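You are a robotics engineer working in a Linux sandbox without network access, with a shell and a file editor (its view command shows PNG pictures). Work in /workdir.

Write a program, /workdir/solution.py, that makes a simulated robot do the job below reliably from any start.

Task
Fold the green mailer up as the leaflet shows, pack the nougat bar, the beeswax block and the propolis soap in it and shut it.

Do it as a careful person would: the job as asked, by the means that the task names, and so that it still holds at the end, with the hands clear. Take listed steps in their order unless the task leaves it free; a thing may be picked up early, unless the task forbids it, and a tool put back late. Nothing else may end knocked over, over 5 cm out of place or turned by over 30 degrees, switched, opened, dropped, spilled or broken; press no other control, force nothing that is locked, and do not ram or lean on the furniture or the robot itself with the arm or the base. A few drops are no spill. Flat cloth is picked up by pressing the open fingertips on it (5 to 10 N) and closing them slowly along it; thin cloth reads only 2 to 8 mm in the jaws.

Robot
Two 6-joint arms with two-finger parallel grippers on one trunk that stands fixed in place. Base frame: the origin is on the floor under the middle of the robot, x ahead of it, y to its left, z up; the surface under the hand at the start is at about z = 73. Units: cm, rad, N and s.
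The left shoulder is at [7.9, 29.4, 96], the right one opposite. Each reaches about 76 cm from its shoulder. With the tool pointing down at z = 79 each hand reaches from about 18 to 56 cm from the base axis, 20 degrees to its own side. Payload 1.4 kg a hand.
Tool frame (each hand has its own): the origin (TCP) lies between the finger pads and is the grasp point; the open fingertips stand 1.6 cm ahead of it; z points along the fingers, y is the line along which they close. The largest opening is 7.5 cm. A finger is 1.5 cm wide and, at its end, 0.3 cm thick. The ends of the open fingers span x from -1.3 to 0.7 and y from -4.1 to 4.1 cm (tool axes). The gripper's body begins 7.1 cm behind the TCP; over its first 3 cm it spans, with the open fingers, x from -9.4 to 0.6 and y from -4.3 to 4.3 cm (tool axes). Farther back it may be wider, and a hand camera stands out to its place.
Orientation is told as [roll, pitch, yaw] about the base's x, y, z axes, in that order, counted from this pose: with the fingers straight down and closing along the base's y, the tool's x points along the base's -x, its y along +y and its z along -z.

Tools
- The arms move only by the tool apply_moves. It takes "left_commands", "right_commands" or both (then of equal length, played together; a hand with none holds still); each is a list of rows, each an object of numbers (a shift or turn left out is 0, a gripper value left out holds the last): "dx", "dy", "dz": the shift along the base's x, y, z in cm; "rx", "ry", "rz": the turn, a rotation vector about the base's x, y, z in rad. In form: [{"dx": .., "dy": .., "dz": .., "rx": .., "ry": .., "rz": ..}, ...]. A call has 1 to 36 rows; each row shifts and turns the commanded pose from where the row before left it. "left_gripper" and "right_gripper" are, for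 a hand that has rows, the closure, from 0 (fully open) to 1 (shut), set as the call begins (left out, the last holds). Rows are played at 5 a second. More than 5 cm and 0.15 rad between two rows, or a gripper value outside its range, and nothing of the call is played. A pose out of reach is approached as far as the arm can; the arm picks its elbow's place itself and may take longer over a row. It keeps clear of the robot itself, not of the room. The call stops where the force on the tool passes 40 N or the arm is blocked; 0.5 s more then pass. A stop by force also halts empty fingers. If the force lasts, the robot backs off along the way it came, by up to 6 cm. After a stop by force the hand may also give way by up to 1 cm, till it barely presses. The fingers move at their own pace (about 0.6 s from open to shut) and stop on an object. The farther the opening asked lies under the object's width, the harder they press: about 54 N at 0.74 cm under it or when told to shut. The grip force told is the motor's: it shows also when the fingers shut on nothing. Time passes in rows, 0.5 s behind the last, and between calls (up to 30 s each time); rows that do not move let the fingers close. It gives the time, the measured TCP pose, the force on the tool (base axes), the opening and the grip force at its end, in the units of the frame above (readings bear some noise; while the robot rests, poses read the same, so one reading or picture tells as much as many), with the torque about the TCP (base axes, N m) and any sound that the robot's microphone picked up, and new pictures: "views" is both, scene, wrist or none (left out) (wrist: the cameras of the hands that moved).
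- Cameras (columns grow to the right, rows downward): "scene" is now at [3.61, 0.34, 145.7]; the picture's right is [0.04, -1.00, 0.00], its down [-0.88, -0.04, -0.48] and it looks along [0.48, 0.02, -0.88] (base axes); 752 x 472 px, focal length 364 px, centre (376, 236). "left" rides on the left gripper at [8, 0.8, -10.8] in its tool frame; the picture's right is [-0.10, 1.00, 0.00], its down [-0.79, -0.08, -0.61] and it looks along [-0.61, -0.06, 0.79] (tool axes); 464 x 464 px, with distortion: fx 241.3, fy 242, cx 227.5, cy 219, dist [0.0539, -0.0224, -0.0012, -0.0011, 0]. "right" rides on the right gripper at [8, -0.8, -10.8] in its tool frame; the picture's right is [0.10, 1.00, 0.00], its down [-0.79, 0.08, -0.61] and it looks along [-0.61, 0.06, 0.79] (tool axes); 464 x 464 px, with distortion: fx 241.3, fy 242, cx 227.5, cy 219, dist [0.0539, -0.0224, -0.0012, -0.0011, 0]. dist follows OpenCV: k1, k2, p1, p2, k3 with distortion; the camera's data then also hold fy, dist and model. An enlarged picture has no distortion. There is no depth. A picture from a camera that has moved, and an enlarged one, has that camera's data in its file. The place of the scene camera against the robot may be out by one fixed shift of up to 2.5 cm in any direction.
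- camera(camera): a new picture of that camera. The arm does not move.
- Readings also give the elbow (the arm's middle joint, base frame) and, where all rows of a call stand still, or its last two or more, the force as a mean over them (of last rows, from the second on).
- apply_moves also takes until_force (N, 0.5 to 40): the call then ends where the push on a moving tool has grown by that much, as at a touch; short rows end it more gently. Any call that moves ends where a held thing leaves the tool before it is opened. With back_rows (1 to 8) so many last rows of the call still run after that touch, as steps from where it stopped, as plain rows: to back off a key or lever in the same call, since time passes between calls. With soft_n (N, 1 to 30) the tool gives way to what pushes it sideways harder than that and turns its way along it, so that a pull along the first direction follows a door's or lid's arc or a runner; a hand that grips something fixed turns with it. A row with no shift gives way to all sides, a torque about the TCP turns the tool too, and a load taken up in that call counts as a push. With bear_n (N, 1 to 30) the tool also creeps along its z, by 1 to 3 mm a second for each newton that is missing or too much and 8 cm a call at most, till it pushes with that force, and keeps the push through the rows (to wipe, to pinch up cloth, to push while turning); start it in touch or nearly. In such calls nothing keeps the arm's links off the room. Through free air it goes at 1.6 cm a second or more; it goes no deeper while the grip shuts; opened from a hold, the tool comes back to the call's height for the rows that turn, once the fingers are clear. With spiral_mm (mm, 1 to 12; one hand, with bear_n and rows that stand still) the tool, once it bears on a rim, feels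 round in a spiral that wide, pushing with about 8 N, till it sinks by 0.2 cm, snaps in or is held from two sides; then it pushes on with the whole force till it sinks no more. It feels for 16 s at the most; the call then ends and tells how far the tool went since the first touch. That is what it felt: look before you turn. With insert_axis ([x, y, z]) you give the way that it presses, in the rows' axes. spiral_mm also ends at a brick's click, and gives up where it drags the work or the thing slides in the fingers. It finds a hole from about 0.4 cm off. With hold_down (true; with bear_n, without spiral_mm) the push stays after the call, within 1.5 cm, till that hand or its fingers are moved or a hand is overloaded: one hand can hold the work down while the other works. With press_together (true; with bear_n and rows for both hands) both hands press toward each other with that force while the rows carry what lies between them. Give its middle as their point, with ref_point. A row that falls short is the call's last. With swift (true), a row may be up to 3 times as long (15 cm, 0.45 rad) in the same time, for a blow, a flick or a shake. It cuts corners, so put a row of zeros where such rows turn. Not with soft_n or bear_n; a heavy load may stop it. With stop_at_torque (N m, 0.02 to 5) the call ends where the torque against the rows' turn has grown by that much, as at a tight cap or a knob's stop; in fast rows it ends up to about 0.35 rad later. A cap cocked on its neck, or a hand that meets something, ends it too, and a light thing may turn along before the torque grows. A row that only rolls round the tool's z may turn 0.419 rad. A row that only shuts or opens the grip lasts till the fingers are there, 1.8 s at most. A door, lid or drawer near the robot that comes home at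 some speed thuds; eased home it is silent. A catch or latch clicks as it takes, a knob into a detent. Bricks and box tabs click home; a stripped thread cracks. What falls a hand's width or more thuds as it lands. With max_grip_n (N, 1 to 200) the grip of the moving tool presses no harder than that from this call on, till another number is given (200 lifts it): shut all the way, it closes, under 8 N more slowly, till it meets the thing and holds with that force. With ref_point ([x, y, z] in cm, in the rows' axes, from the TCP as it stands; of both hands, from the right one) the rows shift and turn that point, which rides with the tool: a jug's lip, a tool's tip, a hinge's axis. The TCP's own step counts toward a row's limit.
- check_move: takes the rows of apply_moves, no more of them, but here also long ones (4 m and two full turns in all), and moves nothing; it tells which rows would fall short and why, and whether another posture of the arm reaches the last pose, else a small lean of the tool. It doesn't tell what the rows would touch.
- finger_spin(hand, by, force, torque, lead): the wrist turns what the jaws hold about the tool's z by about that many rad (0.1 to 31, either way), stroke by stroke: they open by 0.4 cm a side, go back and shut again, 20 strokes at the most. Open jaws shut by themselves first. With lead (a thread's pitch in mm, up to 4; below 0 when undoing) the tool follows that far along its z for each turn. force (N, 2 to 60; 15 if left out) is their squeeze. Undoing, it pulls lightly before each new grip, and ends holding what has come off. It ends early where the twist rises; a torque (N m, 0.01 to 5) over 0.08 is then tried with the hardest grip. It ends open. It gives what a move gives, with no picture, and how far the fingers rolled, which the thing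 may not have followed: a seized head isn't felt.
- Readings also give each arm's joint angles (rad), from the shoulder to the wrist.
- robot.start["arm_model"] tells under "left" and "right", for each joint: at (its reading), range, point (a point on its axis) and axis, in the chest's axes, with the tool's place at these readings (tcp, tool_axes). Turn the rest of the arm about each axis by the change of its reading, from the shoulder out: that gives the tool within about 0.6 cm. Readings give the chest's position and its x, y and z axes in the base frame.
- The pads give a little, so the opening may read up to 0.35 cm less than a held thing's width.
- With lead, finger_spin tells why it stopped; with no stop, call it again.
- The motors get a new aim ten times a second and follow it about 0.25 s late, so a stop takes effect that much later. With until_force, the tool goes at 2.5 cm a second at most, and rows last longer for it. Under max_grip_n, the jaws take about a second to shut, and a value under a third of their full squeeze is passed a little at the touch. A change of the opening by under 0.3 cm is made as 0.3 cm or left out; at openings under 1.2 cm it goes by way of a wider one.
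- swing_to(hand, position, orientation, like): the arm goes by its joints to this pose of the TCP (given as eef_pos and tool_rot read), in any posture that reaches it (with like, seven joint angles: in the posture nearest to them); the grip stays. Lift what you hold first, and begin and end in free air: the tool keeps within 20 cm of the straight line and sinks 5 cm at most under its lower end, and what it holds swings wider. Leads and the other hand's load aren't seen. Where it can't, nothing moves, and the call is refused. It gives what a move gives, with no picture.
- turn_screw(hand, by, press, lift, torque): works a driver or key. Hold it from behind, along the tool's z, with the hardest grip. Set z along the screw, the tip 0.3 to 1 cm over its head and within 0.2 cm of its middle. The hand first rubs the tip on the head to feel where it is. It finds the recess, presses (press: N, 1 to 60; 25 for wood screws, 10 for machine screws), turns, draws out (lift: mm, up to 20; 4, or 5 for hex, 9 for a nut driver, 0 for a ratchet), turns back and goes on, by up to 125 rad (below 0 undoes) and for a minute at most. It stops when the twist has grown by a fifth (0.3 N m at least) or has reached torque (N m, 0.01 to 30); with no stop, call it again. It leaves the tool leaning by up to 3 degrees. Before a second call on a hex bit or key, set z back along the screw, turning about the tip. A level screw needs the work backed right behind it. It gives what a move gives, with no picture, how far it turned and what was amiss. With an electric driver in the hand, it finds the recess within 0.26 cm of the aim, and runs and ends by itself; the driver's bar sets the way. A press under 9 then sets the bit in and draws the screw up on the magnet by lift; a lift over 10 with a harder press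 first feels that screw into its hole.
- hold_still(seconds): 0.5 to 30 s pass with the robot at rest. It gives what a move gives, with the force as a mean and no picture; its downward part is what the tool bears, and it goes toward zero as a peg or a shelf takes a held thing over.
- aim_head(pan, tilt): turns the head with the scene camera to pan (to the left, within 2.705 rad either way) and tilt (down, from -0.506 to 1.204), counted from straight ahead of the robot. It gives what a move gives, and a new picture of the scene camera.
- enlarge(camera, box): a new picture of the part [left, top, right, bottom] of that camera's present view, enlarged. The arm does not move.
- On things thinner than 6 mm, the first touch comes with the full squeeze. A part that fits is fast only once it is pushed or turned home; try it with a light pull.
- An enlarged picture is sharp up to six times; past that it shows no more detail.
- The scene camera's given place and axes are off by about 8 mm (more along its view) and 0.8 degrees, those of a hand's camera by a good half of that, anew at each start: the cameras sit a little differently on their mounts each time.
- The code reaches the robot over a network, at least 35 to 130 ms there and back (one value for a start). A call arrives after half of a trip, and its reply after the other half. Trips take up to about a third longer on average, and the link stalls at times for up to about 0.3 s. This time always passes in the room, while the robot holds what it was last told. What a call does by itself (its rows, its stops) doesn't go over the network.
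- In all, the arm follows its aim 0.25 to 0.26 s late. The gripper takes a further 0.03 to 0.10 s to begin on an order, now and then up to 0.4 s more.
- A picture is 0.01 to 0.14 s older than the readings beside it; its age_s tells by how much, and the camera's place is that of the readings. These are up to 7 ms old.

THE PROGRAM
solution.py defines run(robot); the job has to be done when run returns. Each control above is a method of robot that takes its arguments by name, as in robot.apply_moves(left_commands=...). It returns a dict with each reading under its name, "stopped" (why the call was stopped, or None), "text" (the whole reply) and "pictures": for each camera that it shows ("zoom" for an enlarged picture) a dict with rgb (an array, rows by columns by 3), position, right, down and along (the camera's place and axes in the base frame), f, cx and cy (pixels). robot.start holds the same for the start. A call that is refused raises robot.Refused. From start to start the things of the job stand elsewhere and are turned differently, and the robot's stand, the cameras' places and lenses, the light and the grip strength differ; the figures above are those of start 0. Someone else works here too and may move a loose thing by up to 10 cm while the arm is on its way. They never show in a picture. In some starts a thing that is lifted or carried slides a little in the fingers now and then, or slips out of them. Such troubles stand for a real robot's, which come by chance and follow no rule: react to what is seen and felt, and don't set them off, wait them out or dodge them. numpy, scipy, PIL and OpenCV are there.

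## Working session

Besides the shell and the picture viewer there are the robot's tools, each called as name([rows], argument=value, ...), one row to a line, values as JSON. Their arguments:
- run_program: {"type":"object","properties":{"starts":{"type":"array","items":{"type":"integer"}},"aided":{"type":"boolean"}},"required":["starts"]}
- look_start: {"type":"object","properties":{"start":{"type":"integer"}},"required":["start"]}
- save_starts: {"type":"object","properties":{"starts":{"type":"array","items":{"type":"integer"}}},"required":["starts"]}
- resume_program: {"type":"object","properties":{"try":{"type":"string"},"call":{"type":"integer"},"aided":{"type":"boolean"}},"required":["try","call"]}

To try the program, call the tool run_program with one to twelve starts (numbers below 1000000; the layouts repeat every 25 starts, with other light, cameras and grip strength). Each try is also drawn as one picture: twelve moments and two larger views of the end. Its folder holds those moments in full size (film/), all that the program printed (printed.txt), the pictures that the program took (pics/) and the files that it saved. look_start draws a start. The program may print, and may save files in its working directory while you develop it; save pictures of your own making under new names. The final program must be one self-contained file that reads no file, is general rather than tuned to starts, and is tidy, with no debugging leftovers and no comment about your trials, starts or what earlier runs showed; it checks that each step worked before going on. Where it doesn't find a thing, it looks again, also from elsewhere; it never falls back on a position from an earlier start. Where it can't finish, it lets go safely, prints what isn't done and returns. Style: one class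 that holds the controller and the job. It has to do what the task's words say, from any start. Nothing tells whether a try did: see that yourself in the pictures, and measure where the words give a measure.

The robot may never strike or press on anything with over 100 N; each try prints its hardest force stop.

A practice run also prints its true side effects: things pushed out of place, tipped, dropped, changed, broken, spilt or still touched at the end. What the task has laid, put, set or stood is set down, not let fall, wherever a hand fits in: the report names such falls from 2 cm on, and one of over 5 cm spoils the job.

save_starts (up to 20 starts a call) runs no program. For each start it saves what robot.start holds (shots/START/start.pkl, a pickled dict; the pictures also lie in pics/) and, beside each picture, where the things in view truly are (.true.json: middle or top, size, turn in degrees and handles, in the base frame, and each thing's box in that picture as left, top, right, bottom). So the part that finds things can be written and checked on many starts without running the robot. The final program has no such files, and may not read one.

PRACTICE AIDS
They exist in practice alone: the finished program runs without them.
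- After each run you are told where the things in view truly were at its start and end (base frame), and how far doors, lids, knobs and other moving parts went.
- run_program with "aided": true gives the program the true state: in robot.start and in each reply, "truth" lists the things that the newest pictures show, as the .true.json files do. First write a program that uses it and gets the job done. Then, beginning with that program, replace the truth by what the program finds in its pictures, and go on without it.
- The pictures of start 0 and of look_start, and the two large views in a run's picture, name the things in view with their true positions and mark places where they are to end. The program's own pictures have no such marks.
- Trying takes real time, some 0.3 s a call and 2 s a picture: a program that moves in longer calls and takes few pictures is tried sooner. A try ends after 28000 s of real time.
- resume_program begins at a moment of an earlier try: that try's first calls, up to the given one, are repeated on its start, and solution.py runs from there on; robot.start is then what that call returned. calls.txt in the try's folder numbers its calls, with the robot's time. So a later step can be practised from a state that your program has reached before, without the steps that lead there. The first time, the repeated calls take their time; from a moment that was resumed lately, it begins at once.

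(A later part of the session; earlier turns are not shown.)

View /workdir/my/m.png

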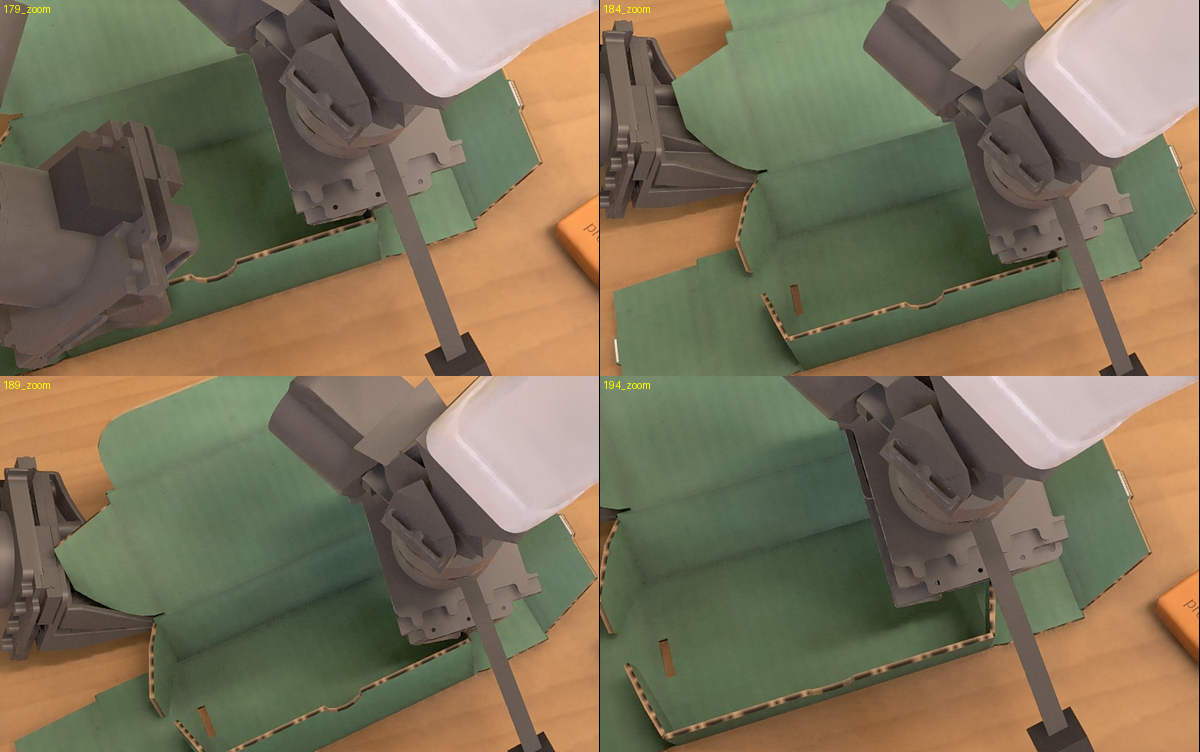

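```bash
cd /workdir; cat my/lib2.py; cat my/steps.py; cat my/e.py; cat my/am.py | head -30; cat my/last.sh; cat my/b.sh
```

```text
import numpy as np
from scipy.spatial.transform import Rotation as Rot
D=np.pi/180; H=('left','right'); SG={'left':-1,'right':1}; HAND={-1:'left',1:'right'}; J6=[0,1,3,4,5,6]; TIP=1.8; KJ=np.array([25000,35000,35000,1600,1280,1280.])
def sn(a): return np.sin(a*D)
def cs(a): return np.cos(a*D)
def rpy(r,p,y): return Rot.from_euler('xyz',[r,p,y]).as_matrix()@np.diag([-1.,1,-1])
def rv(R): return Rot.from_matrix(R).as_rotvec()
def ex(v): return Rot.from_rotvec(v).as_matrix()
def Rz(a): return ex([0,0,a])
def r_(a,n=2): return np.round(a,n).tolist()
def P_(*a):
    with open('log.txt','a') as f: print(' '.join(map(str,a)).replace(', ',','),file=f)
def ori(du,dv,cam):
    z=-np.array([np.tan(du*D),np.tan(dv*D),1]); z/=np.linalg.norm(z)
    x=np.array([cs(cam),sn(cam),0]); x-=z*(x@z); x/=np.linalg.norm(x)
    return np.array([x,np.cross(z,x),z]).T
def arc(a0,a1,step=12): return np.linspace(a0,a1,max(2,int(abs(a1-a0)/step)+1))
def fk(h,q):
    m=AM[h]; R=np.eye(3); t=np.zeros(3); pts=[];ax=[]
    for k,j in enumerate(J6):
        p=R@m['point'][j]+t; a=R@m['axis'][j]; a/=np.linalg.norm(a); pts.append(p); ax.append(a)
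        Q=ex(a*(q[k]-m['at'][j])); R=Q@R; t=Q@(t-p)+p
    P=R@m['tcp']+t; ax=np.array(ax)
    return P+[0,0,96],R@Rot.from_matrix(np.array(m['tool_axes']).T).as_matrix(),np.c_[np.cross(ax,P-pts),ax].T
def ik(h,P,R,q):
    q=np.array(q,float); W=np.array([1,1,1,15,15,15.])
    for _ in range(25):
        p,r,Jm=fk(h,q); e=np.r_[P-p,rv(R@r.T)]*W; A=Jm*W[:,None]
        if np.abs(e).max()<.01: break
        q+=np.clip(np.linalg.solve(A.T@A+np.eye(6),A.T@e),-.3,.3)
    return q
AB={'front wall':'F','back wall':'B','lid':'L','tuck flap':'T','front ear':'fe','back ear':'be','outer wall':'o','wall top':'t','inner wall':'i','lid wing':'w'}
class B:
    def __init__(s,robot,frame=None):
        s.rb=robot; s.r=robot.start; s.tr={}; s.fresh=set(); s.note(s.r); s.dq={h:np.radians(DQ[h][:6]) for h in H}; s.sh={h:np.array(DQ[h][6:]) for h in H}; s.turn=0; s.cmd={}; s.raw={}; s.held={}; s.nshort=0
        for h in H: s.sync(h)
        s.cam('scene')
        if frame: s.yaw=frame[2]*D; s.M=Rz(s.yaw); s.o=np.r_[frame[:2],73.0]
        else: s.frame()
    def sync(s,h): s.raw[h]=np.array(s.r[h+'_eef_pos'],float), rpy(*s.r[h+'_tool_rot']); s.cmd[h]=s.pose(h)
    def note(s,r):
        if r.get('truth'): s.fresh={t['name'].replace('green mailer ','') for t in r['truth']}
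        for t in r.get('truth') or []: s.tr[t['name'].replace('green mailer ','')]=t
        if 'left_eef_pos' in r: s.r=r
        if 'scene' in r.get('pictures',{}): s.sc=r['pictures']['scene']
        return r
    def q(s,h): return np.array(s.r[h+'_joint angles'])[J6]
    def pose(s,h):
        P,R,_=fk(h,s.q(h)+s.dq[h]); return P+s.sh[h]+s.r[h+'_eef_pos']-fk(h,s.q(h))[0],R
    def frame(s,turn=None):
        if turn is not None: s.turn=turn
        m=s.tr['green mailer']; s.yaw=(m['yaw']+s.turn)*D; s.M=Rz(s.yaw); s.o=np.r_[m['centre'][:2],73.0]
    def W(s,u,v,z): return s.o+s.M@np.array([u,v,z],float)
    def T(s,sg,u,v,z,du=0,dv=0,cam=-90,y=0,F=(0,0,0),x=0.15):
        R=s.M@ori(sg*du,dv,cam if sg>0 else 180-cam); t=R@[x,sg*y,TIP]
        F=s.M@(np.array(F,float)*[sg,1,1])
        return s.W(sg*u,v,z)-t,R,np.r_[F,np.cross(t,F)]
    def tip(s,h,y=0,x=0.15):
        P,R=s.pose(h); return s.M.T@(P+R@[x,SG[h]*y,TIP]-s.o)*[SG[h],1,1]
    def mv(s,sg,path,**kw): return s.go(**{HAND[sg]:[s.T(sg,*p) for p in path]},**kw)
    def grip(s,sg,w,n=3,**kw):
        h=HAND[sg]; return s.go(**{h:s.cmd[h],h+'_gripper':1-w/7.5},n=n,**kw)
    def up(s,sg,z,**kw):
        h=HAND[sg]; P,R=s.cmd[h][:2]; return s.go(**{h:(P+[0,0,z],R)},**kw)
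    def go(s,v=3.0,w=0.13,n=None,tag='',**kw):
        paths={h:kw.pop(h) for h in H if h in kw}
        paths={h:(p if isinstance(p,list) else [p]) for h,p in paths.items()}
        K=max(len(p) for p in paths.values())
        rows={h:[] for h in paths}; cur=dict(s.raw); q={h:s.q(h) for h in paths}
        for k in range(K):
            d={}
            for h,p in paths.items():
                P,R,*F=p[min(k,len(p)-1)]; q[h]=ik(h,P-s.sh[h],R,q[h]); P,R,_=fk(h,q[h]-s.dq[h]+(F[0]@fk(h,q[h])[2]/KJ if F else 0))
                d[h]=(P-cur[h][0],rv(R@cur[h][1].T)); cur[h]=(P,R)
            m=n or max(1,int(np.ceil(max(max(np.linalg.norm(a)/v,np.linalg.norm(b)/w) for a,b in d.values())-.02)))
            for h,(a,b) in d.items():
                rows[h]+=[dict(zip(('dx','dy','dz','rx','ry','rz'),map(float,np.r_[a,b]/m)))]*m
        N=len(next(iter(rows.values()))); views=kw.pop('views',None)
        for i in range(0,N,36):
            a=dict(kw)
            if views and i+36>=N: a['views']=views
            r=s.note(s.rb.apply_moves(**{h+'_commands':rows[h][i:i+36] for h in rows},**a))
            bad=r['stopped'] or 'short by' in r['text']
            if bad: break
        for h in paths:
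            if bad: s.sync(h)
            else: s.raw[h]=cur[h]; s.cmd[h]=paths[h][-1]
        if tag or bad or 'sound' in r['text'] or 'click' in r['text']: s.log(tag,paths,r)
        if 'short by' in r['text']:
            s.nshort+=1
            if s.nshort>2: raise RuntimeError('reach')
        return r
    def log(s,tag,hs,r):
        o=f"[{r.get('t')}] {tag} "
        for h in hs:
            P,R=s.pose(h)
            o+=f"{h[0]}:{r_(s.tip(h))} e{r_(s.M.T@(P-s.cmd[h][0]),1)} F{np.round(s.M.T@s.r[h+'_contact_force']).astype(int).tolist()} w{s.r[h+'_width']:.1f} "
        if r['stopped']: o+=' STOP '+str(r['stopped'])
        for k in r:
            if k not in ('t','text','stopped','truth','pictures','arm_model') and not k.startswith(('left_','right_','chest','head')) and 'allow a turn' not in k and 'mean' not in k and 'stops so' not in k: o+=f' <{k[:12]}={r[k]}>'[:110]
        P_(o, s.ang())
    def A(s,n): return s.tr[n]['now'] if n in s.fresh else np.nan
    def ang(s):
        def ab(n):
            w=n.split(' ',1); return w[0][0].upper()+AB[w[1]] if w[0] in H else AB[n]
        m=s.tr.get('green mailer')
        return ((f"| M{r_(s.M.T@(m['centre']-s.o),1)} {m['yaw']+s.turn-s.yaw/D:.0f} t{m['tilt']} " if m else ''))+' '.join(f"{ab(n)}={t['now']:.0f}"+('' if n in s.fresh else '?') for n,t in sorted(s.tr.items()) if 'now' in t and abs(t['now'])>0.9)
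    def zoom(s,u,v,z,half=8):
        c=s.sc; d=s.W(u,v,z)-c['position']; z=d@c['along']; x=c['cx']+c['f']*(d@c['right'])/z; y=c['cy']+c['f']*(d@c['down'])/z; h=half*c['f']/z
        return s.note(s.rb.enlarge(camera='scene',box=[max(0,int(x-h*1.59)),max(0,int(y-h)),min(752,int(x+h*1.59)),min(472,int(y+h))]))
    def cam(s,c): return s.note(s.rb.camera(camera=c))
    def wz(b,sg,y=0,half=45):
        p=np.array([0,sg*y,1.6])-[8,-0.8*sg,-10.8]; x=227.5+241*(p@[0.1*sg,1,0])/(p@[-.61,.06*sg,.79]); yy=219+242*(p@[-.79,.08*sg,-.61])/(p@[-.61,.06*sg,.79])
        return b.note(b.rb.enlarge(camera=HAND[sg],box=[int(x-half),int(yy-half),int(x+half),int(yy+half)]))
    def hold(b,sg,u,v,du=15,dv=0,F=(0,0,-20),z=3,tag='hold',cam=-90):
        h=HAND[sg]; o=(du,dv,cam,0); b.mv(sg,[(u,v,z,*o),(u,v,1,*o)],**{h+'_gripper':1}); b.mv(sg,[(u,v,0.1,*o,(0,0,-3))],v=0.7)
        b.held[h]=(u,v,0.1,*o); b.mv(sg,[(u,v,0.1,*o,F)],v=1,tag=tag)
    def unhold(b,sg,z=3):
        p=b.held[HAND[sg]]; b.mv(sg,[p,(*p[:2],z,*p[3:])],v=1.2)
    def st(b,tag,sg,y=0):
        h=HAND[sg]; o=HAND[-sg]
        P_(tag,r_(b.tip(h,y)),'e',r_(b.M.T@(b.pose(h)[0]-b.cmd[h][0])*[sg,1,1],1),'F',np.round(b.M.T@b.r[h+'_contact_force']*[sg,1,1]).astype(int).tolist(),'oth',r_(b.tip(o),1),np.round(b.M.T@b.r[o+'_contact_force']*[-sg,1,1]).astype(int).tolist(),b.ang())
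def drag(b,pts,goal,lean=20,dv=-15,N=5):
    def at(z,f=0): return dict(left=b.T(-1,*pts[0],z,lean,dv,-90,0,(0,0,-f)),right=b.T(1,*pts[1],z,lean,dv,-90,0,(0,0,-f)))
    b.go(**at(5),left_gripper=1,right_gripper=1); b.go(**at(1)); b.go(**at(.1,N),v=.6,tag='press')
    a=np.r_[b.o[:2],b.yaw]; g=np.r_[goal[:2],goal[2]*D]; L=[];R=[]
    for t in np.linspace(0,1,9)[1:]:
        x=a+(g-a)*t; b.o[:2]=x[:2]; b.yaw=x[2]; b.M=Rz(x[2]); k=at(.1,N); L.append(k['left']); R.append(k['right'])
    b.go(left=L,right=R,v=1.2,tag='drag'); b.go(**at(0.7),v=0.1); b.go(**at(4),tag='rel')
def catch(b,sg,u,v,o,over=2.3,pz=-0.1,sl=2):
    h=HAND[sg]
    def p(d,z,s=0): return (u+d,v+s,z,*o)
    b.mv(sg,[p(0.5,3.0,sl),p(0.5,1.0,sl)],**{h+'_gripper':1-2*abs(o[3])/7.5}); b.mv(sg,[p(0.5,pz,sl)],v=1)
    b.mv(sg,[p(-0.9,pz,-sl*.3),p(-0.9,pz,sl*.2),p(-over,pz)],v=0.6); b.st('edge',sg,o[3])
def wallp(a,r,v,du,k=0,u0=4.65):
    f=k*(0.47*a+5)*D/r; g=min(a,140)
    return (u0+r*cs(a)+.15*sn(a),v,0.08+r*sn(a)-.15*cs(a),du,0,-90,0,(-f*sn(g),0,f*cs(g)))
def carry(b,sg,p,goal,lift=0.3):
    h=HAND[sg]; q=lambda dz:(p[0],p[1],p[2]+dz,*p[3:]); hi=(p[0]+5*np.tan(p[3]*D),p[1]+5*np.tan(p[4]*D),p[2]+5,*p[3:])
    b.mv(sg,[(hi[0],hi[1],10,*p[3:]),hi,p],**{h+'_gripper':0.6}); b.grip(sg,0,4,max_grip_n=30); b.st('grip',sg)
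    a=np.r_[b.o[:2],b.yaw]; g=np.r_[goal[:2],goal[2]*D]; L=[]
    for t in np.linspace(0,1,9)[1:]:
        x=a+(g-a)*t; b.o[:2]=x[:2]; b.yaw=x[2]; b.M=Rz(x[2]); L.append(b.T(sg,*q(lift)))
    b.go(**{h:L+[b.T(sg,*p)]}); b.grip(sg,2.5,max_grip_n=200); b.mv(sg,[hi,(hi[0],hi[1],10,*p[3:])]); b.st('turned',sg)
def earp(e,f,s,h=1.8,W=72,du=50,cam=0,gap=0.35):
    "e=-1 front, +1 back"
    n=s*sn(f)-gap*cs(f)
    return (8+s*cs(f)+gap*sn(f),e*(4.65+h*cs(W)-n*sn(W)),0.08+h*sn(W)+n*cs(W),du,0,cam)
def jaw(b,sg,v,outer,inner,dv=-25,**kw):
    "outer and inner finger pads at the given (u,z)"
    d=np.subtract(inner,outer); w=np.hypot(*d); du=np.degrees(np.arctan2(d[1],-d[0]))
    b.mv(sg,[(outer[0],v,outer[1],du,dv,-90,-w/2)],**{HAND[sg]+'_gripper':1-w/7.5},**kw); b.st(f'jaw{outer}{inner}'.replace(' ',''),sg,-w/2)
def fw(W,r=1.6,u=3.2,du=40): return (u+(r-1.6)*np.tan(du*D),-4.65-r*cs(W),0.08+r*sn(W),du,W-90,0)
def rolled(b,sg,pose,rho):
    P,R,F=pose; c=b.W(sg*8.32,0,0); Q=ex(b.M@[0,sg*rho*D,0]); return c+Q@(P-c),Q@R,F
def takewall(b,sg,W):
    b.mv(sg,[fw(W,10),fw(W,6),fw(W)],**{HAND[sg]+'_gripper':0.6}); b.grip(sg,0,4); b.st('grip',sg)
def ears(b,A):
    for e,W in ((-1,74),(1,66)):
        b.mv(A,[(16,e*7,8,50,0,0),(14,e*7,2,50,0,0),earp(e,-15,3.1,W=W)],**{HAND[A]+'_gripper':1})
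        b.mv(A,[earp(e,f,3.1,W=W) for f in (30,60,90,115,135,150)],v=1.3); b.st('ear',A)
        b.mv(A,[earp(e,f,s,W=W) for f,s in ((120,3.1),(85,3.3),(55,4))]+[(14,e*2,5,50,0,0)],v=1.5); b.st('rel',A)
def side(b,A,v=-1.0,dv=-25):
    hb=HAND[-A]
    b.go(**{hb:rolled(b,-A,b.T(-A,*fw(88)),8)})
    b.mv(A,[(21,v,4,55),(20,v,1.5,55),(16.3,v,1.5,55)],**{HAND[A]+'_gripper':1})
    b.go(**{hb:b.T(-A,*fw(90)),HAND[A]:b.T(A,15,v,3.6,55,dv/2)},n=3); b.st('down',A)
    b.mv(A,[(12,v,6.6,55,dv),(8.8,v,7.8,50,dv)],v=1.5); b.st('up',A)
    jaw(b,A,v,(11.8,3.6),(7.8,8),n=3)
    for o,i in (((8.7,2.4),(5,6.8)),((8.6,2.2),(4.7,4.9)),((8.6,1.9),(5.3,2.9)),((8.5,1.8),(6.5,2.0))): jaw(b,A,v,o,i,n=4)
    b.mv(A,[(7.97,v,1.7,0,dv,-90,0)],n=5,max_grip_n=20,**{HAND[A]+'_gripper':1}); b.st('pinch',A)
def run(robot):
    b=B(robot); b.frame(0); A=1
    b.mv(-A,[(16,-4,12,30,-10,-45)]); b.mv(A,[(10,-6,12,30,-20,-20)]); takewall(b,A,63); b.mv(A,[fw(74)]); b.frame()
    ears(b,-A); b.grip(A,3); b.mv(A,[fw(74,10)]); b.mv(A,[(18,-3,9,40,0,-70)]); b.frame()
    b.mv(-A,[(12,-5,11,40,-15,0)]); takewall(b,-A,72); b.mv(-A,[fw(90)]); b.frame()
    side(b,A); b.zoom(5,0,2,10)
    b.grip(-A,3); b.mv(-A,[fw(90,10)]); b.st('free',A)
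    b.mv(-A,[(16,0,11,45,0,-45),(17,6,7,62,0,-90),(13,7.8,4,62,0,-90),(6.8,7.6,2.8,62,0,-90)],left_gripper=1); b.st('behind',-A); b.zoom(0,4,4,12)
    for v in (5.5,4.5,3.5,2.5): b.mv(-A,[(6.8,v,3.2,62,0,-90)],v=1); b.st(v,-A)
    b.zoom(0,4,4,12); b.grip(A,1.5); b.st('loose',A); b.grip(A,0,5,max_grip_n=200); b.st('tight',A)
    b.mv(-A,[(6.8,7,3.2,62,0,-90)],v=1); b.grip(A,3); b.st('open',A); b.zoom(5,0,2,10)
AM={'left': {'at': [0.28397, 0.23562, 0.0, 1.5591, 1.34652, 1.57324, 0.28205], 'point': [[6.0, 30.0, -4.09], [7.92, 29.44, 0.0], [7.92, 29.44, 0.0], [13.83, 27.71, 25.67], [38.04, 20.64, 26.08], [41.84, 19.54, 18.69], [38.05, 20.65, 15.15]], 'axis': [[0.0, 0.0, -1.0], [0.2802, 0.9599, 0.0], [0.0, 0.0, 0.0], [0.2802, 0.9599, 0.0], [0.2802, 0.9599, 0.0], [0.96, -0.2802, 0.0005], [-0.0012, -0.0023, 1.0]], 'tcp': [33.67, 20.69, 2.05], 'tool_axes': [[-1.0, 0.002, -0.0012], [0.002, 1.0, 0.0023], [0.0012, 0.0023, -1.0]], 'range': [[-2.58309, 3.01942], [-1.53589, 2.05949], [0.0, 0.0], [0.03491, 3.05433], [-1.53589, 1.53589], [0.03491, 3.10669], [-2.05949, 2.05949]]}, 'right': {'at': [0.75259, 0.26442, 0.0, 1.51215, 1.36066, 1.57289, 0.74962], 'point': [[6.0, -30.0, -4.09], [7.46, -28.63, 0.0], [7.46, -28.63, 0.0], [12.49, -23.92, 25.48], [30.89, -6.68, 26.35], [33.8, -3.96, 18.97], [30.94, -6.66, 15.42]], 'axis': [[0.0, 0.0, 1.0], [-0.6835, 0.7299, 0.0], [0.0, 0.0, 0.0], [-0.6835, 0.7299, 0.0], [-0.6835, 0.7299, 0.0], [-0.7299, -0.6835, -0.0045], [0.0048, 0.0015, -1.0]], 'tcp': [26.6, -6.65, 2.3], 'tool_axes': [[-1.0, -0.0029, -0.0048], [-0.003, 1.0, 0.0015], [0.0048, 0.0015, -1.0]], 'range': [[-2.58309, 3.01942], [-1.53589, 2.05949], [0.0, 0.0], [0.03491, 3.05433], [-1.53589, 1.53589], [0.03491, 3.10669], [-2.05949, 2.05949]]}}
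DQ={'right':[-.31,.07,-1.18,1.51,-.04,-2.72,-.17,0,-.3],'left':[-.08,-.34,.1,-4.98,-2.6,2.2,-1.79,1.17,.07]}
d=$(ls -d /workdir/runs/* | tail -1); echo $d; cut -c1-230 $d/log.txt | head -70; tail -1 $d/calls.txt | cut -c1-100
python /workdir/my/mont.py ${1:-2} ${2:-600} 0.7 $(ls $d/pics/*zoom.png | tail -${3:-6})
cd /workdir; cat my/am.py my/lib2.py my/steps.py my/e.py > solution.py; python -m py_compile solution.py
```

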